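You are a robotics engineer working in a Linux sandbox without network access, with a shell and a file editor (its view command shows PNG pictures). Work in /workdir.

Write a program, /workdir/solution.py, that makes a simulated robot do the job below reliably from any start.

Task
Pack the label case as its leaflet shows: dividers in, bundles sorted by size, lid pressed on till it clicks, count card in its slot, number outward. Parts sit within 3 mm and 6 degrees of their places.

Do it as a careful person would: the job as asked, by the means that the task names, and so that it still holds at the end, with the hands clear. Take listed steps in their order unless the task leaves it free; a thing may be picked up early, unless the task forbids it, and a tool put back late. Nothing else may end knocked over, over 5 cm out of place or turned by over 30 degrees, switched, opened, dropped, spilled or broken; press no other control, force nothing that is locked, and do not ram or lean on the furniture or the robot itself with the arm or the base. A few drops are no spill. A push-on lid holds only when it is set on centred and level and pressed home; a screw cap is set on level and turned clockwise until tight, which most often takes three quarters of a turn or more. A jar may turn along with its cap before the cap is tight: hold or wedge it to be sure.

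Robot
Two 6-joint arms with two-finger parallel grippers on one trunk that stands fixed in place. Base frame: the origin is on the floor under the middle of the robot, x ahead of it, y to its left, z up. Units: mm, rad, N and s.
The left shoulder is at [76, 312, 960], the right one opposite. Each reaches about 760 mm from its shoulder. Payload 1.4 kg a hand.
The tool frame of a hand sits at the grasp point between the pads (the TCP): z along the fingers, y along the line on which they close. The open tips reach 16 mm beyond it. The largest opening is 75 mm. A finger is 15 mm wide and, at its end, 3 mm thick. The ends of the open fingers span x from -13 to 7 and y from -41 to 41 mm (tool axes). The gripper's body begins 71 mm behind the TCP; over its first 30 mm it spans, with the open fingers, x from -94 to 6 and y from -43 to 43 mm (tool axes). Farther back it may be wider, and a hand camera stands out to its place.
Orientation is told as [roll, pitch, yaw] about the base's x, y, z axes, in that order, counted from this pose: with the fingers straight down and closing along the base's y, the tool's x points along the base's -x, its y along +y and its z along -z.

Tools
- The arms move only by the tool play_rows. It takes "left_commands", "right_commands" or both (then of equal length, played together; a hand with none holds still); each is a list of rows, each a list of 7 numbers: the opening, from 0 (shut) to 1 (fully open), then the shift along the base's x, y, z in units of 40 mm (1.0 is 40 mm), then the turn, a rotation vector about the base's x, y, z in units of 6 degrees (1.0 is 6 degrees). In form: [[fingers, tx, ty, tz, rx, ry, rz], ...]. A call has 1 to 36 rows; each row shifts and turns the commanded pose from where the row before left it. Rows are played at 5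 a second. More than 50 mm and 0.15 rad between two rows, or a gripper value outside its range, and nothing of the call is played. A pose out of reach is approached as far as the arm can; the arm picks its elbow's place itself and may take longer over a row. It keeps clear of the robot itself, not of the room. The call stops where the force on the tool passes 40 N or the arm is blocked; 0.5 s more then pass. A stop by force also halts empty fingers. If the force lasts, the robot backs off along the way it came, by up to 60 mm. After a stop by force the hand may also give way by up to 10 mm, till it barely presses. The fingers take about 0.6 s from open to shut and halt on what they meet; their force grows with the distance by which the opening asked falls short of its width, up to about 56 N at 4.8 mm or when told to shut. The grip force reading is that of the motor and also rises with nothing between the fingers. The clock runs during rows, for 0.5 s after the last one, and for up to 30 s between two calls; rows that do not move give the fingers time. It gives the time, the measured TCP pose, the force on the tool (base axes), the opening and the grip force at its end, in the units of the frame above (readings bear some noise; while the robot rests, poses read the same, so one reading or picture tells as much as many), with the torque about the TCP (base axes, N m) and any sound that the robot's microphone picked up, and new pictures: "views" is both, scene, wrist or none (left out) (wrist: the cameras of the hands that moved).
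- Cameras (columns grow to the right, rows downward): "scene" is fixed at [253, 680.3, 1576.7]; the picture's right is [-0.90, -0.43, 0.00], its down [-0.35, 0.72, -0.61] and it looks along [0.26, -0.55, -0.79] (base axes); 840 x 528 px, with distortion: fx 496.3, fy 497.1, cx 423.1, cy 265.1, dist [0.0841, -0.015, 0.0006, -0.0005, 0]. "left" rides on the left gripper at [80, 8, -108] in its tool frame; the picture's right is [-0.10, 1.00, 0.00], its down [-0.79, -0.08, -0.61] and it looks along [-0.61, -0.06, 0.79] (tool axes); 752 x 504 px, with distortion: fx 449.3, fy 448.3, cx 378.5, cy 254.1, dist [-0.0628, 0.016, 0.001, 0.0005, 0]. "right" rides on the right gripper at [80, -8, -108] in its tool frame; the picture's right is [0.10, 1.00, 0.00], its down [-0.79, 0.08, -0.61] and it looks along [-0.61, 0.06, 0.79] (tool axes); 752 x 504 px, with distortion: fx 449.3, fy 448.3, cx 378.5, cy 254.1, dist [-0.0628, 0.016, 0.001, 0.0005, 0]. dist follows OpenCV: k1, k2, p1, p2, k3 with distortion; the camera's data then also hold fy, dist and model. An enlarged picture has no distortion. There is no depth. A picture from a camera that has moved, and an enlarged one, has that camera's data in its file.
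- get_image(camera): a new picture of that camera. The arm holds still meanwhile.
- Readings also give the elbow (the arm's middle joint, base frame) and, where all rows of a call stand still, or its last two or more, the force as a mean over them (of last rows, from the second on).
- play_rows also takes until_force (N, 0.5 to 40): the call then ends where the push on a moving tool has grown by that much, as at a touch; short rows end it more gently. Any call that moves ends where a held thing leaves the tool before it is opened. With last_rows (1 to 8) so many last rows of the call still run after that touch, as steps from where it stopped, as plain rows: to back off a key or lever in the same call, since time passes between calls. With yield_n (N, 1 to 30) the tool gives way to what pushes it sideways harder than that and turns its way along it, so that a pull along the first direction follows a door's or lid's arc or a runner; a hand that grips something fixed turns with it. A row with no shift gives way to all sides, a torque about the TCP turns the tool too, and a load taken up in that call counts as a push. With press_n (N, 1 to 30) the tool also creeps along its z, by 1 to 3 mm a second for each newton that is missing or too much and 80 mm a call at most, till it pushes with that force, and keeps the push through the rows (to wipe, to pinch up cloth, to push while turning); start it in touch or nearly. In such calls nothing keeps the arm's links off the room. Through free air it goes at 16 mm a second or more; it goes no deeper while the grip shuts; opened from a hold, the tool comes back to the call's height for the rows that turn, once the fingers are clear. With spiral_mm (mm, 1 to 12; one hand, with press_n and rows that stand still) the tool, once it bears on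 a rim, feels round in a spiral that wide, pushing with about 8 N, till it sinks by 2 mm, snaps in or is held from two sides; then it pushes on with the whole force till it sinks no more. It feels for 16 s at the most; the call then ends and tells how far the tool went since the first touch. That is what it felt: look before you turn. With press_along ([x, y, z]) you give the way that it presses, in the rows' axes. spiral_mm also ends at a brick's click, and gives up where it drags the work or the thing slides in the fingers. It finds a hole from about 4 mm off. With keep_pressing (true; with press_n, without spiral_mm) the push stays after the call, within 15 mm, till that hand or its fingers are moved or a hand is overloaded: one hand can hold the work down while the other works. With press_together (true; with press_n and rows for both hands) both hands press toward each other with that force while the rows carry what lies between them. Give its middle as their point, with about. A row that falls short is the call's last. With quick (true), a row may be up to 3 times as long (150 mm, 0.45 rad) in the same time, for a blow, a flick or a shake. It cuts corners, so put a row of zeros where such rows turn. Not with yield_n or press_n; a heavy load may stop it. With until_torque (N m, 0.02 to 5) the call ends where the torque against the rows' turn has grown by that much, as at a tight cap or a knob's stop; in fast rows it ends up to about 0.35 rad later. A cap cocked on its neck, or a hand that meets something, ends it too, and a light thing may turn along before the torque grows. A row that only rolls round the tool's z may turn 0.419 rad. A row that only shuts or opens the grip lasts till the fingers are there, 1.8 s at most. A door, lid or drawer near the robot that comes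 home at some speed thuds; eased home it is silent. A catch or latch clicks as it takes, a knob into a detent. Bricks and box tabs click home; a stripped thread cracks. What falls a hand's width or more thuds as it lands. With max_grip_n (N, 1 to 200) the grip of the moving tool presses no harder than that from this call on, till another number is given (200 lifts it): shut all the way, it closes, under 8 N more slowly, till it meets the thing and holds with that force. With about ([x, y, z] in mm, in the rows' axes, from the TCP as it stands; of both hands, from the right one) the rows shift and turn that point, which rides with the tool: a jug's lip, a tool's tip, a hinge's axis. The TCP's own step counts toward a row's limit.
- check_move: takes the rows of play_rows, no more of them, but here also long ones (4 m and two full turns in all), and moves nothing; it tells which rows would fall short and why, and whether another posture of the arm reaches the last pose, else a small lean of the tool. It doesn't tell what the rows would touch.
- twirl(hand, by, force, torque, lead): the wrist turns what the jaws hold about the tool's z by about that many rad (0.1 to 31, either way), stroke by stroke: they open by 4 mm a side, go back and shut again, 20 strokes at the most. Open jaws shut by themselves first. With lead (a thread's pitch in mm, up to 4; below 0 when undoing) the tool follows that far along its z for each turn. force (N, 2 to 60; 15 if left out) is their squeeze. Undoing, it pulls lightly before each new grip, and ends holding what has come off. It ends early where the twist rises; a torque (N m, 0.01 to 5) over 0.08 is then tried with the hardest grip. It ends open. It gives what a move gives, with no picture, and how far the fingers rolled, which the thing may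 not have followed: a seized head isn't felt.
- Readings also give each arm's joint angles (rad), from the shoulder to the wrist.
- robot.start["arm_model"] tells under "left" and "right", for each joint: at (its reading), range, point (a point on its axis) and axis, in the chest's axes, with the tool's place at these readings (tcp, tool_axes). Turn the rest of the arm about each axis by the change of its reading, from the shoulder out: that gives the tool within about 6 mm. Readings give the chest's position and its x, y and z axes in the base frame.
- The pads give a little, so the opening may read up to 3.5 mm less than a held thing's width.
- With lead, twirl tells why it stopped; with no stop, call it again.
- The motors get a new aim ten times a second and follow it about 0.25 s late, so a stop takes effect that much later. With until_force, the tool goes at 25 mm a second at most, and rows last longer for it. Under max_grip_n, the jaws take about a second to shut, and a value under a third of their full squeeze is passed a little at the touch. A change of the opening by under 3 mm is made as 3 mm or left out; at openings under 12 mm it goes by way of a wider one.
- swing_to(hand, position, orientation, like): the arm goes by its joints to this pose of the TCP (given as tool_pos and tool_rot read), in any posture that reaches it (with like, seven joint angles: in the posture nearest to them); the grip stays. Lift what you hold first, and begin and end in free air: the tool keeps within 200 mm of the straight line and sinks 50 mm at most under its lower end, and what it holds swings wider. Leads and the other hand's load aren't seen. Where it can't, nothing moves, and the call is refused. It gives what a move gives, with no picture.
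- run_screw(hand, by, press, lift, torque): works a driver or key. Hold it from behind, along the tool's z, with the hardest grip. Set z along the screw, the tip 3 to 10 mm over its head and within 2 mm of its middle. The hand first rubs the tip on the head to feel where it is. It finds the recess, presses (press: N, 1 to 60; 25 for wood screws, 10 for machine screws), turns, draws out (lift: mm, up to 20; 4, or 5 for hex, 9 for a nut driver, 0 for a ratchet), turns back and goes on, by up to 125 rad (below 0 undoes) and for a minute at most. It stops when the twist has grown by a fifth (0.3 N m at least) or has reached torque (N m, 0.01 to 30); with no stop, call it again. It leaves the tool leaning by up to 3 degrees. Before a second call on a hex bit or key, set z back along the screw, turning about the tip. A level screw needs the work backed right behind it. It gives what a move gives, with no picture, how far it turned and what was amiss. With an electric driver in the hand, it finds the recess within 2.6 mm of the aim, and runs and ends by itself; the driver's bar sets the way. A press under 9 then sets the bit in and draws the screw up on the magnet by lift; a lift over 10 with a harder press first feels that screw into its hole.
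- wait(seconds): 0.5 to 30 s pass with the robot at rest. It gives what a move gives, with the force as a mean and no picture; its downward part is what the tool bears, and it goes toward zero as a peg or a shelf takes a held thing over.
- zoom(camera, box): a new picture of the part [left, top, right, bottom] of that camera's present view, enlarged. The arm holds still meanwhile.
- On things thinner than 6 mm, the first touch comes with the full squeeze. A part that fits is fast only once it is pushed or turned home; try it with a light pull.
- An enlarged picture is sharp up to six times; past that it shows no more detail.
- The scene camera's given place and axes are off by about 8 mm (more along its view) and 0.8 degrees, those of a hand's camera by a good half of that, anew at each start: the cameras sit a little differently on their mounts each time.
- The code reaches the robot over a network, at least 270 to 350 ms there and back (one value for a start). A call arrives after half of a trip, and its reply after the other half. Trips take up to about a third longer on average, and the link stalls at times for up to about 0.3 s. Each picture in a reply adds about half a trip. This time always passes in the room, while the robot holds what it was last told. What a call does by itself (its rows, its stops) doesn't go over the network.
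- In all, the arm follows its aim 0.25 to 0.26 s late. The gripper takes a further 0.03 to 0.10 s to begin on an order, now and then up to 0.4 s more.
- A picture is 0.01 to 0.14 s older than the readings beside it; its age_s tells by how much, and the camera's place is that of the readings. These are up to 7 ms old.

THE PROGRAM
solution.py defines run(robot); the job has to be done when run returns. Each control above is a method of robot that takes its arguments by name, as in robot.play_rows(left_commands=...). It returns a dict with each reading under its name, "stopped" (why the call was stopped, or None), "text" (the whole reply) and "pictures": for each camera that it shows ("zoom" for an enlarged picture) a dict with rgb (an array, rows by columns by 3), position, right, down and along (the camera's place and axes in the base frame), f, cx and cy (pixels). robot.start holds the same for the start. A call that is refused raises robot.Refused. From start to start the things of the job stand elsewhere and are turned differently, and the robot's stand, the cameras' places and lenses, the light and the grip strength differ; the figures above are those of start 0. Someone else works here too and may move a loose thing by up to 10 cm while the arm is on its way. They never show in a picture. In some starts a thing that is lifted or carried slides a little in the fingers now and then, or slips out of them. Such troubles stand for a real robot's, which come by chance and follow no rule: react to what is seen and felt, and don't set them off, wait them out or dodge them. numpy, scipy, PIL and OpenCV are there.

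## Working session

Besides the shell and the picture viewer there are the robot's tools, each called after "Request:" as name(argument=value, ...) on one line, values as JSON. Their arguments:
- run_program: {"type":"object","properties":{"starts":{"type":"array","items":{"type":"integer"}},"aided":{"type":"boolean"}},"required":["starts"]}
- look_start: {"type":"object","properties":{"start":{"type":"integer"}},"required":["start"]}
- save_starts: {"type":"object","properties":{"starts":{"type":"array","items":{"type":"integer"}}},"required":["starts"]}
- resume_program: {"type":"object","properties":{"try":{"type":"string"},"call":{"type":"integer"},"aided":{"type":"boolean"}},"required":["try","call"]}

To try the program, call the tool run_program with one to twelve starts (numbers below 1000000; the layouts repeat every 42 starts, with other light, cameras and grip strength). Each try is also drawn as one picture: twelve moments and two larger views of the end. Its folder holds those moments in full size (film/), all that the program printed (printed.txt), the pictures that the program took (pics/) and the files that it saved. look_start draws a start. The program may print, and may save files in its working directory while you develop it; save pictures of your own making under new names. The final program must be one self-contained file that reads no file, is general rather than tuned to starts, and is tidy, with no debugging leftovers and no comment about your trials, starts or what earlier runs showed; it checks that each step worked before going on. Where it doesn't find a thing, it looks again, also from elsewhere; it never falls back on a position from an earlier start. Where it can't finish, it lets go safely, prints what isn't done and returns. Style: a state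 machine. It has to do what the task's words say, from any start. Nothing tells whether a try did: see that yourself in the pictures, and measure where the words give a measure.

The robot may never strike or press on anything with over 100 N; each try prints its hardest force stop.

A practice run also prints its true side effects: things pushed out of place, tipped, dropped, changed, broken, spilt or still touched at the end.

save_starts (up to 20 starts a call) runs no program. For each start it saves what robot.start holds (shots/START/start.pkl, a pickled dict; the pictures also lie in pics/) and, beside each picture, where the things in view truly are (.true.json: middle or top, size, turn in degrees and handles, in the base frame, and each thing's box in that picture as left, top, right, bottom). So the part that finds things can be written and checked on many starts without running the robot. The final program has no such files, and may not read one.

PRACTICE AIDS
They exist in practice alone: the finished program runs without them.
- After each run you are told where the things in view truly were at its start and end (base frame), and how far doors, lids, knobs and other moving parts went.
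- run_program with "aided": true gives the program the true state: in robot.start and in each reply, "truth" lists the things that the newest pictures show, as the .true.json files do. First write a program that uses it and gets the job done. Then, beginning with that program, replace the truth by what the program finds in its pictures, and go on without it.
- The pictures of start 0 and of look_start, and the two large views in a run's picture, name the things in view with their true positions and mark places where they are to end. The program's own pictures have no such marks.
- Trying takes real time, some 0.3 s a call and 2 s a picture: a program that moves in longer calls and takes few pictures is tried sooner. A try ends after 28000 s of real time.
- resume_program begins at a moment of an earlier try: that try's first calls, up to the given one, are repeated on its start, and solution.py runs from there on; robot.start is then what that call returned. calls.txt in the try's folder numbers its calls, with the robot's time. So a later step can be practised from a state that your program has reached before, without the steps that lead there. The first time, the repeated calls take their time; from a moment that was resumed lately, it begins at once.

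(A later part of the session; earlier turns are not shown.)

```bash
cd /workdir/dev; cat src/40_arm.py src/50_workplace.py
```

```text
# --------------------------------------------------------------------------------------- arms

JOINTS = ((Z, (0, 0, 0)), (Y, (20, 0, 0)), (Y, (0, 0, 264)), (Y, (-60, 0, 245)), (X, (0, 0, 74)), (Z, (0, 0, 0)))
WRIST_TO_TCP = np.array([44, 0, 166.3])
STRAIGHT_ELBOW = np.arctan2(60, 245)
STRETCHED_ELBOW = STRAIGHT_ELBOW + 0.65
JOINT_LOW = np.array([-1.9, -1.5, STRAIGHT_ELBOW + 0.25, -1.53, -1.53, -2.05])
JOINT_HIGH = np.array([1.9, 2.05, 3.05, 1.53, 1.53, 2.05])
FINGERS_DOWN = pose(axes=np.diag([-1, 1, -1]))
WIDE_OPEN = 75.0
# Points on the gripper's body and on the camera, in tool axes.
HAND_BULK = np.array([*itertools.product((-95, -44, 7), (-45, 45), (-71, -101, -150)),
                      *((x, y, z) for x, z in ((88, -102), (102, -120), (86, -132)) for y in (-19, -6, 6, 19))], float)
# Balls (tool axes; x, y, z, radius) that the robot keeps off the edge of its slab (arm's axes; x, z).
HAND_BALLS = np.array([[89, 0, -128, 35], [-85, 34, -59, 30], [-85, -34, -59, 30], [-22, 0, -50, 65]])
SLAB_EDGE = (74, -107)
PLAY = spread(0.8, 0.003)
# Likely size of an arm's errors: of its stand, joint offsets, joint sag per mm of lever, of its tool.
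ERROR_SPREAD = np.r_[30, 30, 10, 0.005, 0.005, 0.06, [0.04] * 6, [1e-4] * 6, 2, 2, 2, [0.006] * 3]


def link_frames(joints):
    frames = [np.eye(4)]
    for k, (axis, offset) in enumerate(JOINTS):
        frames.append(frames[-1] @ pose(offset) @ turn(axis, joints[..., k]))
    return np.stack(frames[1:], -3)


def tool_at(joints):
    return link_frames(joints)[..., -1, :, :] @ pose(WRIST_TO_TCP)


def joints_at(tool):
    """Joint angles for a tool pose in the arm's own frame; out of reach, the elbow comes out straight."""
    upper, fore, last = (length(np.array(offset)) for _, offset in JOINTS[2:5])
    x, y, z = np.moveaxis(apply(tool, -WRIST_TO_TCP), -1, 0)
    swing = np.arctan2(y, x)
    axes = turn(Z, -swing) @ tool
    pitch = np.arctan2(axes[..., 0, 2], axes[..., 2, 2]) % (2 * np.pi)
    out, up = np.hypot(x, y) - JOINTS[1][1][0] - last * np.sin(pitch), z - last * np.cos(pitch)
    bend = np.arccos(np.clip((out ** 2 + up ** 2 - upper ** 2 - fore ** 2) / (2 * upper * fore), -1, 1))
    shoulder = np.arctan2(out, up) - np.arctan2(fore * np.sin(bend), upper + fore * np.cos(bend))
    elbow = bend + STRAIGHT_ELBOW
    return np.stack([swing, shoulder, elbow, pitch - shoulder - elbow, -np.arcsin(np.clip(axes[..., 1, 2], -1, 1)),
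                     np.arctan2(axes[..., 1, 0], axes[..., 1, 1])], -1)


def joint_errors(errors, joints):
    frames = link_frames(joints)
    axes = np.einsum("...kij,kj->...ki", frames[..., :3, :3], np.array([axis for axis, _ in JOINTS]))
    hand = apply(frames[..., -1, :, :], 66 * Z)
    levers = np.cross(axes, hand[..., None, :] - frames[..., :3, 3])[..., 2]
    return errors[..., 6:12] - errors[..., 12:18] * levers


def true_tool(errors, joints):
    stand, tool = nudged(np.eye(4), errors[..., :6]), nudged(np.eye(4), errors[..., 18:])
    return stand @ tool_at(joints + joint_errors(errors, joints)) @ tool


class Arm:
    """One arm: turns true poses in the board frame into rows, and learns its errors from its camera."""

    def __init__(self, robot, side):
        self.robot, self.side, self.outward = robot, side, 1 if side == "left" else -1
        points = robot.start["arm_model"][side]["point"]
        self.foot = pose(np.add(robot.start["chest position"], [*points[0][:2], points[1][2]]))
        self.stand = self.foot
        self.errors, self.error_covariance, self.slack = np.zeros(24), np.diag(ERROR_SPREAD ** 2), np.eye(4)
        self.prior, self.sightings, self.located = (self.errors, np.diag(ERROR_SPREAD ** -2)), [], False
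        self.opening, self.clicked = WIDE_OPEN, False
        self.note(robot.start)
        self.command = self.reading
        self.mount = inverse(self.reading) @ View(robot.start["pictures"][side]).pose
        self.mount_fits = [Fit(inverse(self.mount), np.linalg.inv(spread(7, 0.004)), 1.0, 0)]

    def note(self, reply):
        self.stopped, self.width = reply.get("stopped"), reply[self.side + "_grip_width"]
        self.clicked |= "snap" in reply.get("heard", "")
        axes = Rotation.from_euler("xyz", reply[self.side + "_tool_rot"]).as_matrix()
        self.reading = pose(reply[self.side + "_tool_pos"], axes) @ FINGERS_DOWN

    @property
    def joints(self):
        return joints_at(inverse(self.foot) @ self.reading)

    @property
    def tool(self):
        return self.tool_for(self.joints)

    @property
    def stretched(self):
        """Whether the elbow is so straight that the joints' friction may be taken for a push on the tool."""
        return self.joints[2] < STRETCHED_ELBOW

    @property
    def robot_frame(self):
        return self.stand @ nudged(np.eye(4), self.errors[:6] * (1, 1, 1, 0, 0, 0)) @ inverse(self.foot)

    def tool_for(self, joints):
        return self.stand @ true_tool(self.errors, joints) @ self.slack

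    def joints_for(self, tool):
        """The joint readings that give a true pose; one that is too far is drawn in, so that the elbow stays bent."""
        stand, end = self.stand @ nudged(np.eye(4), self.errors[:6]), nudged(np.eye(4), self.errors[18:]) @ self.slack
        true = joints_at(inverse(stand) @ tool @ inverse(end))
        joints = true - joint_errors(self.errors, true - self.errors[6:12])
        return joints + np.maximum(JOINT_LOW[2] + 0.01 - joints[..., 2:3], 0) * (0, -0.5, 1, -0.5, 0, 0)

    def leeway(self, tool):
        """How far a pose is from a joint's limit, in rad, or from the robot's own body, in units of 100 mm."""
        joints = self.joints_for(tool)
        bulk, balls = (apply(tool_at(joints), points) for points in (HAND_BULK, HAND_BALLS[:, :3]))
        from_foot = np.maximum(bulk[..., 0] - 75, np.abs(bulk[..., 1]) - 55)
        from_slab = length(np.maximum(balls[..., ::2] - SLAB_EDGE, 0)) - HAND_BALLS[:, 3]
        return np.concatenate([joints - JOINT_LOW, JOINT_HIGH - joints, from_foot / 100, from_slab / 100], -1).min(-1)

    def within_reach(self, tool):
        return self.tool_for(np.clip(self.joints_for(tool), JOINT_LOW + 0.01, JOINT_HIGH - 0.01))

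    def falls_short(self, tool):
        return length((self.within_reach(tool) - tool)[:3, 3]) > 1.5

    def camera_slopes(self, joints):
        trials = self.errors + np.r_[np.zeros((1, 24)), 1e-3 * np.diag(ERROR_SPREAD)]
        cameras = self.stand @ true_tool(trials, joints[..., None, :]) @ self.mount
        changes = difference(cameras[..., 1:, :, :], cameras[..., :1, :, :])
        return cameras[..., 0, :, :], np.swapaxes(changes, -1, -2) / (1e-3 * ERROR_SPREAD)

    def camera_covariance(self):
        slopes = self.camera_slopes(self.joints)[1]
        return slopes @ self.error_covariance @ slopes.T + PLAY

    def view_of(self, picture):
        view = View(picture)
        self.reading = view.pose @ self.mount_fits[0].pose
        if self.width > WIDE_OPEN - 0.3 and len(self.mount_fits) < 6:
            self.learn_mount(view)
        view.pose = self.tool @ self.mount
        view.hide_hand(self.tool, self.width)
        return view

    def look(self):
        return self.view_of(self.robot.get_image(camera=self.side)["pictures"][self.side])

    def learn_mount(self, view):
        """Finds where the camera sits on the hand from the outline of the open fingers."""
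        nominal, view.pose = self.mount_fits[0].pose, np.eye(4)
        fit = fit_pose(view, lambda tool: finger_probes(view, tool, WIDE_OPEN), nominal, spread(7, 0.004), 70)
        if fit.share > 0.55:
            self.mount_fits.append(fit)
            self.mount = inverse(merged(self.mount_fits).pose)

    def learn(self, fit):
        """Refits the arm's errors to the camera poses measured so far."""
        weight, (assumed, stiffness), self.located = loosened(fit, PLAY).information, self.prior, True
        self.sightings.append((self.joints, fit.pose, weight))
        joints, cameras, weights = map(np.array, zip(*self.sightings))
        crowding = (length(joints - joints[:, None]) < 0.08).sum(1)
        for attempt in range(3):
            expected, slopes = self.camera_slopes(joints)
            misses = difference(cameras, expected)
            trust = 1 / crowding / (1 + attempt * np.einsum("ni,nij,nj->n", misses, weights, misses) / 50)
            weighted = trust[:, None, None] * np.swapaxes(slopes, 1, 2) @ weights
            self.error_covariance = np.linalg.inv((weighted @ slopes).sum(0) + stiffness)
            pull = np.einsum("nij,nj->i", weighted, misses) - stiffness @ (self.errors - assumed)
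            self.errors = self.errors + self.error_covariance @ pull
        tool = self.stand @ true_tool(self.errors, self.joints)
        camera = nudged(tool @ self.mount, PLAY @ weight @ difference(fit.pose, tool @ self.mount))
        self.slack = inverse(tool) @ camera @ inverse(self.mount)

    def doubt_stand(self):
        """Keeps what has been learnt, except just where the arm stands: the board may have been dragged."""
        self.error_covariance[:6, :6] += spread((5, 5, 0), (0, 0, 0.012))
        self.prior, self.sightings = (self.errors, np.linalg.inv(self.error_covariance)), []

    @property
    def lag(self):
        return difference(self.reading, self.command)

    def play(self, steps, **options):
        """Plays steps of the commanded pose; False if the robot stopped short."""
        rows = np.c_[np.full(len(steps), self.opening / WIDE_OPEN), steps / np.repeat([40, np.radians(6)], 3)].tolist()
        for first in range(0, len(rows), 36):
            self.note(self.robot.play_rows(**{self.side + "_commands": rows[first:first + 36]}, **options))
            if self.stopped:
                self.command = self.reading
                return False
        self.command = functools.reduce(nudged, steps, self.command)
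        return True

    def move(self, *tools, pace=30.0, touching=False, **options):
        """Takes the tool through true poses, at so many mm a row; in free air, its lag is learnt as well."""
        path = np.r_[[self.command], self.foot @ tool_at(self.joints_for(np.array(tools)))]
        legs = difference(path[1:], path[:-1])
        counts = 1 + np.maximum(length(legs[:, :3]) / pace, length(legs[:, 3:]) / 0.14).astype(int)
        arrived = self.play(np.repeat(legs / counts[:, None], counts, 0), **options)
        if not touching:
            self.learn_lag()
        return arrived

    def learn_lag(self):
        self.command = nudged(self.command, self.lag * (0.25 if length(self.lag[:3]) < 5 else 1))

    def set_fingers(self, opening, **options):
        self.opening = min(opening, WIDE_OPEN)
        self.play(np.zeros((2, 6)), **options)


# ---------------------------------------------------------------------------------- workplace

WORK_AREA = np.array([[-330, -440], [150, 400]])
# Among the many edges of the case, a thing has to match this well to be believed.
SHARE_IN_CASE = dict(divider=0.58, card=0.5, lid=0.45)
# Where to look for a bundle that has slid far between the pads.
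SLIDES = np.array([(x, 0, z, 0, tip, 0) for x, z in ((0, 0), (-9, 0), (9, 0), (0, 8), (-18, 0), (18, 0)) for tip in (0, -0.3, 0.3)])


def settled(thing, where, level):
    """The pose in which the thing lies flat on a level, on the face that is lowest now."""
    up = where[:3, np.abs(where[2, :3]).argmax()]
    axis = np.cross(up * np.sign(up[2]), Z)
    flat = nudged(where, np.r_[0, 0, 0, axis / np.sinc(np.arcsin(length(axis)) / np.pi)])
    flat[2, 3] = level + thing.reach(flat)
    return flat


def caught(thing):
    """The poses that a thing would have if one end or side of it, or all of it, had caught on something."""
    feet = pose((np.array([X, -X, Y, -Y]) - Z) * thing.half)
    return [*(thing.pose @ feet @ turn(np.array([Y, -Y, -X, X]), 0.3) @ inverse(feet)), pose(12 * Z) @ thing.pose]


def confined(thing, where):
    """The pose itself, or if it has a plate standing in a holder, the very pose that the holder allows."""
    stands = pose([(*middle, thing.half[2]) for middle in HOLDERS])[:, None] @ turn(Z, [np.pi / 2, -np.pi / 2])
    for stand in stands.reshape(-1, 4, 4):
        miss = difference(where, stand)
        if thing.kind in PLATES and length(miss[:3]) < 4 and length(miss[3:]) < 0.07:
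            return stand
    return where


class Workplace:
    """What is known of the things on the bench, kept up to date from the hand cameras."""

    def __init__(self):
        self.board, self.case, self.robot = (Thing(kind, pose()) for kind in ("board", "case", "robot"))
        self.things, self.case_seen, self.held_seen = [], False, False
        self.lost = [(kind, WORK_AREA.mean(0)) for kind in PLATES + SIZES + ("lid",)]
        self.held = self.in_hand = self.as_gripped = None

    def others(self, thing=None):
        return [t for t in [self.board, self.case, self.robot] + self.things if t is not thing]

    def in_case(self, thing):
        x, y, _ = apply(inverse(self.case.pose), thing.middle)
        return thing is not self.held and -60 < x < 32 and abs(y) < 149

    def level_under(self, thing):
        if self.in_case(thing):
            return LEDGE if thing.kind == "lid" else FLOOR
        for lid in self.things:
            if lid.kind == "lid" != thing.kind and (np.abs(apply(inverse(lid.pose), thing.middle)) < lid.half)[:2].all():
                return lid.middle[2] + LID_TOP
        return 0 if BOARD_X[0] < thing.middle[0] < BOARD_X[1] and abs(thing.middle[1]) < BOARD_Y[1] else BENCH

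    def observe(self, arm):
        """Takes a picture, and finds its camera, the case and what the hand holds."""
        view = arm.look()
        if not arm.located:
            found = find_case(view, "station")
            if not found:
                return view
            arm.learn(found[1])
        self.robot.pose = arm.robot_frame
        if self.held:
            self.held.pose = arm.tool @ self.in_hand
        self.place_camera(arm, view)
        if self.held:
            self.find_held(arm, view)
        return view

    def place_camera(self, arm, view):
        expected, covariance = arm.tool @ arm.mount, 4 * arm.camera_covariance()
        doubt = np.trace(covariance[:3, :3]) ** 0.5 / 200 + np.trace(covariance[3:, 3:]) ** 0.5
        radius = np.clip(view.lens[0, 0] * doubt, 15, 40)
        lever = np.c_[np.r_[X, 0, 0, 0], np.r_[Y, 0, 0, 0], np.r_[np.cross(Z, expected[:3, 3] - self.case.middle), Z]]
        drift = lever @ np.diag([1.5, 1.5, 0.01]) ** 2 @ lever.T
        veiled = self.held and self.held.kind == "lid"
        for allowed, reach in ((covariance, radius), (covariance + spread(10, 0.04), 70)):
            by_board = fit_camera(view, self.board, self.others(self.board), expected, allowed, reach)
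            by_case = fit_camera(view, self.case, self.others(self.case), expected, allowed + 4 * drift, reach + 5)
            self.case_seen = by_case.share > (0.42 if veiled else 0.5) and by_case.count > 25
            fits = [loosened(by_case, drift)] * self.case_seen + [by_board] * (by_board.share > 0.45 and by_board.count > 30)
            if fits:
                arm.learn(merged(fits))
                break
        view.pose = arm.tool @ arm.mount
        if self.case_seen:
            self.move_case(view.pose @ inverse(by_case.pose) @ self.case.pose, view.eye)
        elif by_case.count > 50:
            contents = [Thing(t.kind, inverse(self.case.pose) @ t.pose) for t in self.things if self.in_case(t)]
            found = find_case(view, "case", contents)
            if found:
                self.move_case(view.pose @ inverse(found[1].pose), view.eye)
                self.case_seen = True

    def move_case(self, where, eye):
        """Moves the case with its contents, keeping the part of it that is near the eye as it was seen."""
        near = pose(np.clip(apply(inverse(where), eye)[1], -140, 140) * Y)
        change = levelled(where @ near) @ inverse(self.case.pose @ near)
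        for thing in [t for t in self.things if self.in_case(t)] + [self.case]:
            thing.pose = change @ thing.pose

    def find_held(self, arm, view):
        """Fits the held thing as it was gripped, unless it clearly shows elsewhere between the pads."""
        tool, kind, others = arm.tool, self.held.kind, self.others(self.held)
        best = fit_thing(view, kind, tool @ self.as_gripped, others, spread(0.3, (0.007, 0.003, 0.007), tool), 6)
        for slid in nudged(self.as_gripped, SLIDES):
            fit = fit_thing(view, kind, tool @ slid, others, spread((3, 0.3, 3), (0.01, 0.1, 0.01), tool), 25)
            if fit.share > max(best.share + (0.05 if kind in SIZES else 0.4), 0.6):
                self.as_gripped, best = inverse(tool) @ fit.pose, fit
            if best.share > 0.72 or kind not in SIZES:
                break
        self.in_hand, self.held.pose = inverse(tool) @ best.pose, best.pose
        self.held_seen = best.share > 0.5 or kind not in SIZES

    def fit_resting(self, view, kind, guess, others, radius=12):
        """Fits a thing that lies somewhere; if lying flat on what is under it matches about as well, it is held to that."""
        thing = Thing(kind, guess)
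        level, hemmed_in = self.level_under(thing), self.in_case(thing)
        shift, angle = ((0.8, 2, 2), 0.06) if hemmed_in else ((6, 6, 3), 0.03 if kind == "lid" else 0.15)
        best = fit_thing(view, kind, guess, others, spread(shift, angle), radius)
        if hemmed_in and kind != "lid" and best.share < 0.72 and best.count > 25:
            fits = [fit_thing(view, kind, where, others, spread(4, 0.1), radius) for where in caught(thing)]
            best = max([best] + fits, key=lambda fit: fit.share)
        if best.pose[2, 3] - thing.reach(best.pose) < level - 5:
            best = best._replace(share=0)
        least = best.share - 0.15
        for where in (guess, best.pose):
            flat = settled(thing, where, level)
            change = difference(flat, where)
            if length(change[3:]) < 0.125 and abs(change[2]) < 6:
                flat[:3, 3] = view.on_level(view.project(where[:3, 3]), flat[2, 3])
                fit = fit_thing(view, kind, flat, others, spread(np.minimum(shift, (3, 3, 0.1)), (0.005, 0.005, angle)), 8)
                if fit.share > max(least, 0.45):
                    best, least = fit, fit.share
        return best._replace(share=0) if hemmed_in and best.share < SHARE_IN_CASE.get(kind, 0.62) else best

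    def find_again(self, view, thing):
        """Whether the thing is about where it was, which updates its pose; None if it doesn't show."""
        fit = self.fit_resting(view, thing.kind, thing.pose, self.others(thing))
        if fit.count < 25:
            return None
        if fit.share > 0.45:
            change, lengthwise = difference(fit.pose, thing.pose), thing.pose[:3, 0]
            end_on = abs(apply(inverse(thing.pose), view.eye)[1]) < 0.3 * length(view.eye - thing.middle)
            if thing.kind in PLATES and end_on:
                change[:3] -= lengthwise * (lengthwise @ change[:3])
            thing.pose = confined(thing, nudged(thing.pose, change))
            self.find_print(view, thing)
        return fit.share > 0.45

    def find_print(self, view, thing):
        """Turns a thing's pose over if its print shows on the other side than believed."""
        if thing.kind in SIZES + ("card",):
            axis, flip = (1, Z) if thing.kind == "card" else (2, X)
            printed = shows_print(view, thing, axis, self.others(thing))
            if printed is not None:
                thing.print_seen = True
                if printed != (apply(inverse(thing.pose), view.eye)[axis] > 0):
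                    thing.pose = thing.pose @ turn(flip, np.pi)

    def take_stock(self, view, sought=None):
        """Forgets the things that are gone from a view, and adds those that are new in it."""
        for thing in list(self.things):
            in_range = length(thing.middle - view.eye) < 400 and view.shows(view.project(thing.middle))
            if in_range and not thing.packed and self.find_again(view, thing) is False:
                self.lose(thing, thing.middle)
        for middle, kind in itertools.product(HOLDERS, ("card", "divider")):
            guess = pose((*middle, SHAPES[kind][0].half[2])) @ turn(Z, np.pi / 2)
            if length(guess[:3, 3] - view.eye) < 400:
                self.add_best(view, kind, [guess])
        self.add_patches(view, BUNDLES + (UNKNOWN,) + (sought,) * (sought in PLATES and self.lacks(sought)))
        if self.lacks("lid"):
            bare = self.unexplained(view, *set(COLOURS) - {"mat", "ply"}) & ~self.unexplained(view, "mat")
            self.add_best(view, "lid", [where for where in match_lid(view, bare) if where[0, 3] < BOARD_X[1] - 25])

    def lose(self, thing, near):
        self.things.remove(thing)
        self.lost.append((thing.kind, near[:2]))

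    def add_patches(self, view, kinds=BUNDLES):
        """Adds the things that show as patches of their colour where none is known; returns them."""
        known = len(self.things)
        for kind, masks in itertools.product(kinds, (view.materials, view.glossy_materials)):
            material = SHAPES[kind][-1].material
            for pixel, _ in blobs(masks[material] & self.unexplained(view, material, "wood"), 60)[:12]:
                spot = view.on_level(pixel, 10)
                near = length(spot - view.eye) < 450 and (np.clip(spot[:2], *WORK_AREA) == spot[:2]).all()
                if near and self.unexplained(view, material)[int(pixel[1]), int(pixel[0])]:
                    self.add_best(view, kind, match_patch(view, kind, pixel, self.level_under(Thing(kind, pose(spot)))))
        return self.things[known:]

    def unread(self):
        """The bundles on their sides whose print hasn't been looked for."""
        return [t for t in self.things if t.kind in SIZES + (UNKNOWN,) and not t.print_seen and abs(t.pose[2, 2]) < 0.75]

    def lacks(self, kind):
        return sum(t.kind == kind for t in self.things) < sum(step.kind == kind for step in STEPS)

    def unexplained(self, view, *materials):
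        """The pixels where nothing known would show one of these materials."""
        mask = np.ones(view.free.shape, np.uint8)
        for thing in self.others():
            for b in SHAPES[thing.kind]:
                if b.material in materials:
                    edges = np.linspace(*np.swapaxes(BOX_EDGES, 0, 1), 2 + int(b.half.max() / 20)).reshape(-1, 3)
                    pixels = view.project(apply(thing.pose @ b.pose, edges * (b.half + 2)))
                    cv2.fillConvexPoly(mask, cv2.convexHull(np.clip(pixels, -9999, 9999).astype(np.int32)), 0)
        return mask > 0

    def add_best(self, view, kind, guesses):
        """Adds a thing if one of the guesses fits; of poses that fit about equally well, the lowest is the likeliest."""
        fits = [self.fit_resting(view, kind, g, self.others()) for g in guesses if not self.taken(g)]
        fits = [f for f in fits if f.count > 25 and f.share > 0.55 + 9 / f.count * (kind in BUNDLES) and not self.taken(f.pose)]
        if fits:
            thing = Thing(kind, None)
            thing.pose = confined(thing, max(fits, key=lambda f: f.share - f.pose[2, 3] / 100).pose)
            self.things.append(thing)
            self.find_print(view, thing)

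    def taken(self, where):
        return any(length(t.middle - where[:3, 3]) < 12 for t in self.things if t.kind != "lid")
```

```bash
cd /workdir/dev; cat src/60_planning.py; cat ed.py; cat live.sh build.sh
```

```text
# ----------------------------------------------------------------------------------- planning

TIP_CORNERS = np.array([[6, 0, 15.5], [-5.2, 0, 15.2]])
PAD, PAD_TO_CAMERA = np.array([0.4, 0, 11]), np.array([0.56, 0, -0.83])
# For each kind: how far its top is gripped, and how far above its place it may be let go.
GRIP_DEPTH = dict.fromkeys(SIZES, 7.0) | dict(divider=9.0, card=13.0, lid=13.0, case=7.0)
RELEASE_HEIGHT = dict.fromkeys(SIZES, 11.0) | dict(divider=6.0, card=4.0, lid=0.0)
# Where things with a handle are taken: the middle of its top, and its width.
HANDLES = dict(lid=((0, 0, 35.6), 56.0), case=((0, 141.8, RIM), 3.25))
RELAY_COST, EDGE_GRIP_COST, FAIR_COST = 3.0, 5.0, 5.5
EASY_REACH, CRUISE_HEIGHT = 620.0, 62.0
# By how much the pads may be askew to a thing that they close on, when it can't be reached squarely.
SKEWS = (0, -0.1, 0.1, -0.2, 0.2, -0.28, 0.28, -0.35, 0.35)

Plan = namedtuple("Plan", "arm thing grip approach width gap target deed cost")


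@functools.lru_cache
def hand_points(opening):
    """Points on the fingers, the body and the camera of a hand, in its tool axes."""
    points = []
    for z, count in ((15.5, 4), (10, 3), (4, 3), (-3, 3), (-12, 4), (-24, 4), (-38, 5), (-55, 5)):
        thickness = np.interp(z, FINGER[:5, 2], FINGER[:5, 1])
        across = np.linspace(-5.2 - 0.9 * (15.5 - z), 6, count)
        sides = [s * min(opening / 2 + t, 46) for s in (-1, 1) for t in (0, thickness)]
        points += itertools.product(across, sides, [z])
    points += itertools.product((-94, -70, -45, 6), np.linspace(-43, 43, 7), [-71])
    return np.r_[points + [(65, 0, -114), (40, 0, -120)], HAND_BULK]


def surroundings(robot_frame):
    """Boxes to keep out of: the feet of the arms, and the bench away from the board."""
    own = [box("case", (-20, 120), (y - 70, y + 70), (0, 1100)) for y in (-300, 300)]
    bench = [box("case", (205, 500), (-700, 700), (BENCH, 300)), box("case", (-160, 205), (-700, -362), (BENCH, 50)),
             box("case", (-300, 205), (-700, -420), (BENCH, 90)), box("case", (-300, 205), (400, 700), (BENCH, 110))]
    return [b._replace(pose=robot_frame @ b.pose) for b in own] + bench


class Relief:
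    """A height map of boxes, grown by several margins, for telling how much room a pose leaves."""
    MARGINS, ORIGIN = (12, 7, 4, 2, 1), np.array([-700, -700])

    def __init__(self, boxes):
        heights, self.layers = np.full((1050, 1400), BENCH, np.float32), {}
        for corners in sorted((apply(b.pose, CORNERS * b.half) for b in boxes), key=lambda c: c[:, 2].max()):
            cells = (corners[:, :2] - self.ORIGIN)[:, ::-1].round().astype(np.int32)
            cv2.fillConvexPoly(heights, cv2.convexHull(cells), float(corners[:, 2].max()))
        for margin in range(1, max(self.MARGINS) + 1):
            heights = cv2.dilate(heights, cv2.getStructuringElement((cv2.MORPH_RECT, cv2.MORPH_CROSS)[margin % 2], (3, 3)))
            if margin in self.MARGINS:
                self.layers[margin] = heights + margin

    def cells(self, points):
        index = np.moveaxis((points[..., :2] - self.ORIGIN + 0.5).astype(int), -1, 0)
        return np.ravel_multi_index(index, self.layers[1].shape, mode="clip")

    def lift(self, poses, points, floor):
        """For each pose, how far it has to rise for the points to keep the widest margin, and above a floor."""
        placed = apply(poses, points)
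        heights = np.maximum(self.layers[max(self.MARGINS)].ravel()[self.cells(placed)], floor)
        return np.maximum((heights - placed[..., 2]).max(1), 0)

    def room(self, poses, points):
        """For each pose, the widest margin that the points keep when carried there."""
        found = np.zeros(len(poses))
        for part in np.array_split(np.arange(len(poses)), 1 + len(poses) // 2000):
            placed = apply(poses[part], points)
            cells, z = self.cells(placed), placed[..., 2]
            for margin in self.MARGINS:
                clear = (z > self.layers[margin].ravel()[cells]).all(1)
                found[part[clear]] = margin
                part, cells, z = part[~clear], cells[~clear], z[~clear]
        return found

    def free_spots(self, count):
        """The middles of the widest empty patches of the board."""
        distance = cv2.distanceTransform((np.abs(self.layers[1] - 1) < 0.5).astype(np.uint8), cv2.DIST_L2, 5)
        for _ in range(count):
            _, widest, _, at = cv2.minMaxLoc(distance)
            if widest > 27:
                cv2.circle(distance, at, 55, 0, -1)
                yield self.ORIGIN + at[::-1]


@functools.lru_cache
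def grips_on(kind):
    """The grips to choose from: tool poses in the thing's axes, widths, and whether each can serve to pack it."""
    half, flips = Thing(kind, None).half, turn(Z, [0, np.pi])[:, None]
    top, width = HANDLES.get(kind, (half * Z, 2 * half[1]))
    found = []
    for way, width in [(np.eye(4), width)] + [(turn(Z, np.pi / 2), 2 * half[0])] * (kind == "divider"):
        tools = (flips @ way @ turn(Y, np.radians(np.arange(-54, 46, 3))) @ FINGERS_DOWN @ pose(-PAD)).reshape(-1, 4, 4)
        tools[:, 2, 3] -= GRIP_DEPTH[kind] + apply(tools, TIP_CORNERS)[..., 2].min(1)
        found += [(tool, width, True) for tool in pose(top) @ tools]
    if kind in SIZES:
        for way, width in ((turn(Z, np.pi / 2), 2 * half[0]), (np.eye(4), 2 * half[1]), (turn(X, np.pi / 2), 2 * half[2])):
            tools = way @ flips @ turn(Y, np.radians(np.arange(0, 360, 10))) @ FINGERS_DOWN @ pose(-PAD - 3 * Z)
            found += [(tool, width, False) for tool in tools.reshape(-1, 4, 4)]
    return tuple(map(np.array, zip(*found)))


def backed_off(tool, distance):
    """The tool raised as steeply as the plane of its pads allows."""
    closing = tool[..., :3, 1]
    up = Z - closing * closing[..., 2:]
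    return pose(distance * up / np.maximum(length(up), 0.1)[..., None]) @ tool


class Planner:
    """Chooses grips, set-down places, viewpoints and paths among the things as they now lie."""

    def __init__(self, place, arms, without=(), shunned=()):
        self.place, self.arms, self.shunned = place, arms, shunned
        boxes = [b._replace(pose=t.pose @ b.pose) for t in place.others() if t not in without for b in SHAPES[t.kind]]
        self.relief = Relief(boxes + surroundings(place.robot.pose))

    def strain(self, arm, tools, openings):
        """How awkward each tool pose is for an arm: leaning, stretched, near a joint's limit, hemmed in, or like one that failed."""
        shape, tools = tools.shape[:-2], tools.reshape(-1, 4, 4)
        openings, costs = np.broadcast_to(openings, shape).ravel(), np.full(len(tools), np.inf)
        index = np.flatnonzero((tools[:, 2, 2] < -0.55) & (np.abs(tools[:, 2, 1]) < 0.65))
        if len(index):
            leeway = np.minimum(arm.leeway(tools[index]), arm.leeway(backed_off(tools[index], 35)))
            index, leeway = index[leeway > 0.06], leeway[leeway > 0.06]
            costs[index] = np.arccos(np.minimum(-tools[index, 2, 2], 1)) ** 2 + 3 * np.maximum(0.25 - leeway, 0)
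            costs[index] += 3 * np.maximum(STRETCHED_ELBOW - arm.joints_for(tools[index])[:, 2], 0)
        for opening in np.unique(openings[index]):
            same = index[openings[index] == opening]
            room = np.minimum(*(self.relief.room(backed_off(tools[same], up), hand_points(opening)) for up in (0, 12)))
            costs[same] += np.where(room > 0, 1.5 / np.maximum(room, 1), np.inf)
        for tool in self.shunned:
            costs += 2 * (np.abs(tools - tool) < (0.2, 0.2, 0.2, 20)).all((1, 2))
        return costs.reshape(shape)

    def picks(self, arm, thing, poses):
        """For each pose and grip: the least cost of picking up, with the tool pose and finger gap that give it."""
        grips, widths, _ = grips_on(thing.kind)
        thin = thing.kind in PLATES
        skews = SKEWS if thin else SKEWS[:7] if thing.kind in SIZES and len(poses) == 1 else SKEWS[:1]
        pivot, axes = pose((thing.half[2] - GRIP_DEPTH[thing.kind] / 2) * Z), np.cross(grips[:, :3, 1], Z)
        ways = [(skew, gap, pivot @ turn(skew * axes) @ inverse(pivot) @ grips) for skew in skews for gap in (7.0, 3.5)]
        costs = np.array([self.strain(arm, poses[:, None] @ tools, widths + 2 * gap) + 60 * skew ** 2 + 2 / gap
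                          for skew, gap, tools in ways])
        return costs.min(0) + EDGE_GRIP_COST * thin * (widths > 10), costs.argmin(0), ways

    def puts(self, arm, thing, poses, final, choice=None):
        """For each pose and grip: the least cost of setting down, with the pose in which the thing is let go."""
        grips, widths, packs = choice or grips_on(thing.kind)
        thin = thing.kind in PLATES
        tips = np.array((0, -0.07, 0.07, -0.14, 0.14) if thin else (0,) if final else (0, -0.25, 0.25, -0.5, 0.5))
        if thin:
            foot = pose(-thing.half[2] * Z)
            targets = poses @ (foot @ turn(X, tips) @ inverse(foot))[:, None]
        else:
            targets = poses @ turn(X, tips)[:, None]
            targets[..., 2, 3] += thing.reach(targets) - thing.reach(poses)
        tools = pose(final * RELEASE_HEIGHT[thing.kind] * Z) @ targets[:, :, None] @ grips
        costs = self.strain(arm, tools, np.maximum(widths + 5, 13)) + ((200 if thin else 4) * tips ** 2)[:, None, None]
        costs += (thin + final) * 2 * np.maximum(0.6 - tools[..., 2, :3] @ PAD_TO_CAMERA, 0)
        costs[..., final & ~packs] = np.inf
        return costs.min(0), targets[costs.argmin(0), np.arange(len(poses))[:, None]]

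    def resting_places(self, thing, step, count):
        """The poses in which a thing could be set down on its way: plates in an empty holder or slot, bundles on the board."""
        if thing.kind in PLATES:
            stands = [pose((*middle, thing.half[2])) @ turn(Z, np.pi / 2) for middle, kind in HOLDERS.items()
                      if thing.kind in (kind, "card")]
            stands += [self.place.case.pose @ STEPS[1].goal] * (step is STEPS[0])
            return np.array([stand @ turned for stand in stands if not self.place.taken(stand) for turned in turn(Z, [0, np.pi])])
        upright = thing.pose[2, 2] > 0.75
        spots = list(self.relief.free_spots(count if upright else count // 2)) * (thing.kind != "lid")
        turns = turn(Z, np.radians(np.arange(0, 360, 20)))[:, None] @ turn(X, [0] if upright else [0, np.pi / 2, -np.pi / 2])
        return np.array([pose((*spot, thing.reach(turned))) @ turned for spot in spots for turned in turns.reshape(-1, 4, 4)])

    def transfer(self, thing, step, relays):
        """The first move of the cheapest way to pack a thing, with so many places to choose from for setting it down on the way."""
        grips, widths, _ = grips_on(thing.kind)
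        goals = self.place.case.pose @ step.goal @ thing.twins()
        rests = self.resting_places(thing, step, relays) if relays else []
        ahead = {arm: self.puts(arm, thing, goals, True) for arm in self.arms}
        if len(rests):
            packing, setting = ahead, {arm: self.puts(arm, thing, rests, False) for arm in self.arms}
            taking = {arm: self.picks(arm, thing, rests)[0] for arm in self.arms}
            for _ in range(2):
                onward = RELAY_COST + np.min([(taking[arm] + ahead[arm][0].min(0)).min(1) for arm in self.arms], 0)
                ahead = {arm: (np.r_[packing[arm][0], setting[arm][0] + onward[:, None]],
                               np.r_[packing[arm][1], setting[arm][1]]) for arm in self.arms}
        plans = []
        for arm, (costs, targets) in ahead.items():
            picking, chosen, ways = self.picks(arm, thing, thing.pose[None])
            node, grip = np.unravel_index((picking + costs).argmin(), costs.shape)
            _, gap, tools = ways[chosen[0, grip]]
            final = node < len(goals)
            target = (inverse(self.place.case.pose) if final else np.eye(4)) @ targets[node, grip]
            plans.append(Plan(arm, thing, grips[grip], tools[grip], widths[grip], gap, target, "pack" if final else "relay",
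                              picking[0, grip] + costs[node, grip]))
        return min(plans, key=lambda plan: plan.cost)

    def refuge(self, plan, step, origin):
        """The easiest pose in which to set the held thing down again, if possible where it came from."""
        poses = np.array([origin, *self.resting_places(plan.thing, step, 12)])
        grip = inverse(self.place.in_hand)[None], np.array([plan.width]), np.array([True])
        costs, targets = self.puts(plan.arm, plan.thing, poses, False, grip)
        return targets[np.argmin(costs[:, 0] + length((poses - origin)[:, :3, 3]) / 300), 0]

    def slide(self, thing, body, poses, costs):
        """The cheapest plan for sliding a body to one of several poses, by a thing that is part of it."""
        outline, steps = body.outline() * (1, 1, 0) + (10 - body.middle[2]) * Z, difference(poses, body.pose)
        for share in (0.25, 0.5, 0.75, 1):
            costs = np.where(self.relief.room(nudged(body.pose, share * steps), outline) >= 2, costs, np.inf)
        grips, widths, _ = grips_on(thing.kind)
        targets, plans = poses @ inverse(body.pose) @ thing.pose, []
        for arm in self.arms:
            picking, chosen, ways = self.picks(arm, thing, thing.pose[None])
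            total = picking + self.strain(arm, targets[:, None] @ grips, widths + 14) + costs[:, None]
            node, grip = np.unravel_index(total.argmin(), total.shape)
            plans.append(Plan(arm, thing, grips[grip], grips[grip], widths[grip], ways[chosen[0, grip]][1], targets[node],
                              "slide", total[node, grip]))
        return min(plans, key=lambda plan: plan.cost)

    def stretch(self, cases):
        """How far beyond its easy reach the arm beside the holders would find the farther divider's place."""
        return np.maximum(length((apply(cases, DIVIDER_Y[0] * Y) - self.arms[0].stand[:3, 3])[..., :2]) - EASY_REACH, 0)

    def lid_aside(self, lid):
        """A plan for making way for the case, with the lid's handle out of the line of sight to the dividers."""
        spots = list(itertools.product(range(-166, -120, 3), range(-90, 91, 10), [lid.middle[2]]))
        poses = pose(spots) @ turn(Z, np.pi * (lid.pose[0, 0] < 0))
        return self.slide(lid, lid, poses, poses[:, 0, 3] / 5 + np.abs(poses[:, 1, 3] + 30) / 20)

    def case_nearer(self):
        poses = pose([(x, y, 0) for x in range(-81, 1, 3) for y in range(0, 61, 10)])
        return self.slide(self.place.case, self.place.case, poses, self.stretch(pose(25 * X) @ poses) / 5 + length(poses[:, :2, 3]) / 50)

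    def case_for_card(self, lid, card):
        """A plan for putting the closed case where the card's slot is easy to reach."""
        spots = list(itertools.product(range(-120, 1, 30), range(-30, 61, 30), [0]))
        turns = np.radians([-20, -10, 0, 10])
        poses = (pose(spots)[:, None] @ turn(Z, turns)).reshape(-1, 4, 4)
        costs = np.min([(self.picks(arm, card, card.pose[None])[0] + self.puts(arm, card, poses @ STEPS[-1].goal, True)[0]).min(1)
                        for arm in self.arms], 0)
        return self.slide(lid, self.place.case, poses, np.minimum(costs, 20) + length(poses[:, :2, 3]) / 300 + np.abs(poses[:, 0, 1]))

    def case_home(self, lid):
        poses = pose(np.arange(-30, 1, 10)[:, None] * X)
        return self.slide(lid, self.place.case, poses, length(poses[:, :2, 3]) / 40)

    def viewpoint(self, arms, spot, sight, distance=290):
        """An arm and a tool pose that show a spot above the fingertips, as nearly along sight as can be."""
        turns = turn(Z, np.radians(np.arange(-105, 106, 15)))[:, None] @ turn(Y, np.radians(np.arange(-35, 31, 5)))
        found = []
        for arm in arms:
            ahead = arm.mount[:3, :3] @ [0, -0.25, 0.968]
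            tools = pose(spot) @ turns.reshape(-1, 4, 4) @ FINGERS_DOWN @ pose(-arm.mount[:3, 3] - distance * ahead)
            costs = self.strain(arm, tools, WIDE_OPEN) - 6 * tools[:, :3, :3] @ ahead @ sight / length(sight) - tools[:, 1, 1]
            found.append((costs.min(), arm, tools[costs.argmin()]))
        cost, arm, tool = min(found, key=lambda f: f[0])
        return (arm, tool) if np.isfinite(cost) else None

    def path(self, arm, goal):
        """Tool poses that lead up, across and down to a goal, high enough to clear even things that have been moved."""
        points, held = hand_points(round(max(arm.width, arm.opening))), self.place.held
        if held:
            points = np.r_[points, apply(self.place.in_hand, held.outline())]
        ends, found = arm.joints_for(np.array([arm.tool, goal])), []
        count = 3 + int(max(np.ptp(ends, axis=0).max() / 0.12, length(goal[:3, 3] - arm.tool[:3, 3]) / 30))
        shares = np.linspace(0, 1, 3 * count - 2)
        floor = CRUISE_HEIGHT if length((goal - arm.tool)[:2, 3]) > 25 else BENCH
        for ahead in (0, 40, -40, 90):
            tools = arm.tool_for(np.linspace(*ends, len(shares)))
            tools[:, 0, 3] += ahead * np.sin(np.pi * shares)
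            tools[:, 2, 3] = np.linspace(arm.tool[2, 3], goal[2, 3], len(shares))
            for _ in range(3):
                lifts = np.pad(self.relief.lift(arm.within_reach(tools), points, floor), 5)
                heights = tools[:, 2, 3] + np.lib.stride_tricks.sliding_window_view(lifts, 11).max(1)
                tools[:, 2, 3] = np.minimum(np.maximum.accumulate(heights), np.maximum.accumulate(heights[::-1])[::-1])
            tools = arm.within_reach(tools)
            cost = tools[:, 2, 3].max() + abs(ahead) / 4 + 50 * self.relief.lift(tools, points, BENCH).max()
            found.append((cost - 2000 * min(arm.leeway(tools).min(), 0), tools[::3]))
        return [*min(found, key=lambda f: f[0])[1], goal]


def sub(f,*pairs):
    import glob
    p=glob.glob(f'/workdir/dev/src/{f}*')[0] if '.' not in f else f'/workdir/dev/{f}'; s=open(p).read()
    for a,b in zip(pairs[::2],pairs[1::2]):
        if isinstance(a,tuple):
            assert s.count(a[0])==1,(a[0],s.count(a[0])); i=s.index(a[0]); j=s.index(a[1],i+1) if a[1] else len(s); s=s[:i]+b+s[j:]
        else:
            assert s.count(a)==1,(a,s.count(a)); s=s.replace(a,b)
    open(p,'w').write(s)
#!/bin/sh
# builds, and freezes a copy for the next batch
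sh /workdir/dev/build.sh; mkdir -p /workdir/dev/live; cp /workdir/dev/packer.py /workdir/dev/wrap.py /workdir/dev/live/
cat > /workdir/solution.py <<'F'
import sys,os,importlib.util
os.environ.setdefault('OMP_NUM_THREADS','1'); os.environ.setdefault('OPENBLAS_NUM_THREADS','1'); sys.path.insert(0,'/workdir/dev')
for n in('packer','wrap'):
    s=importlib.util.spec_from_file_location(n,f'/workdir/dev/live/{n}.py'); m=sys.modules[n]=importlib.util.module_from_spec(s); s.loader.exec_module(m)
def run(robot): m.run_logged(robot)
F
#!/bin/sh
cat /workdir/dev/src/*.py > /workdir/dev/packer.py
```

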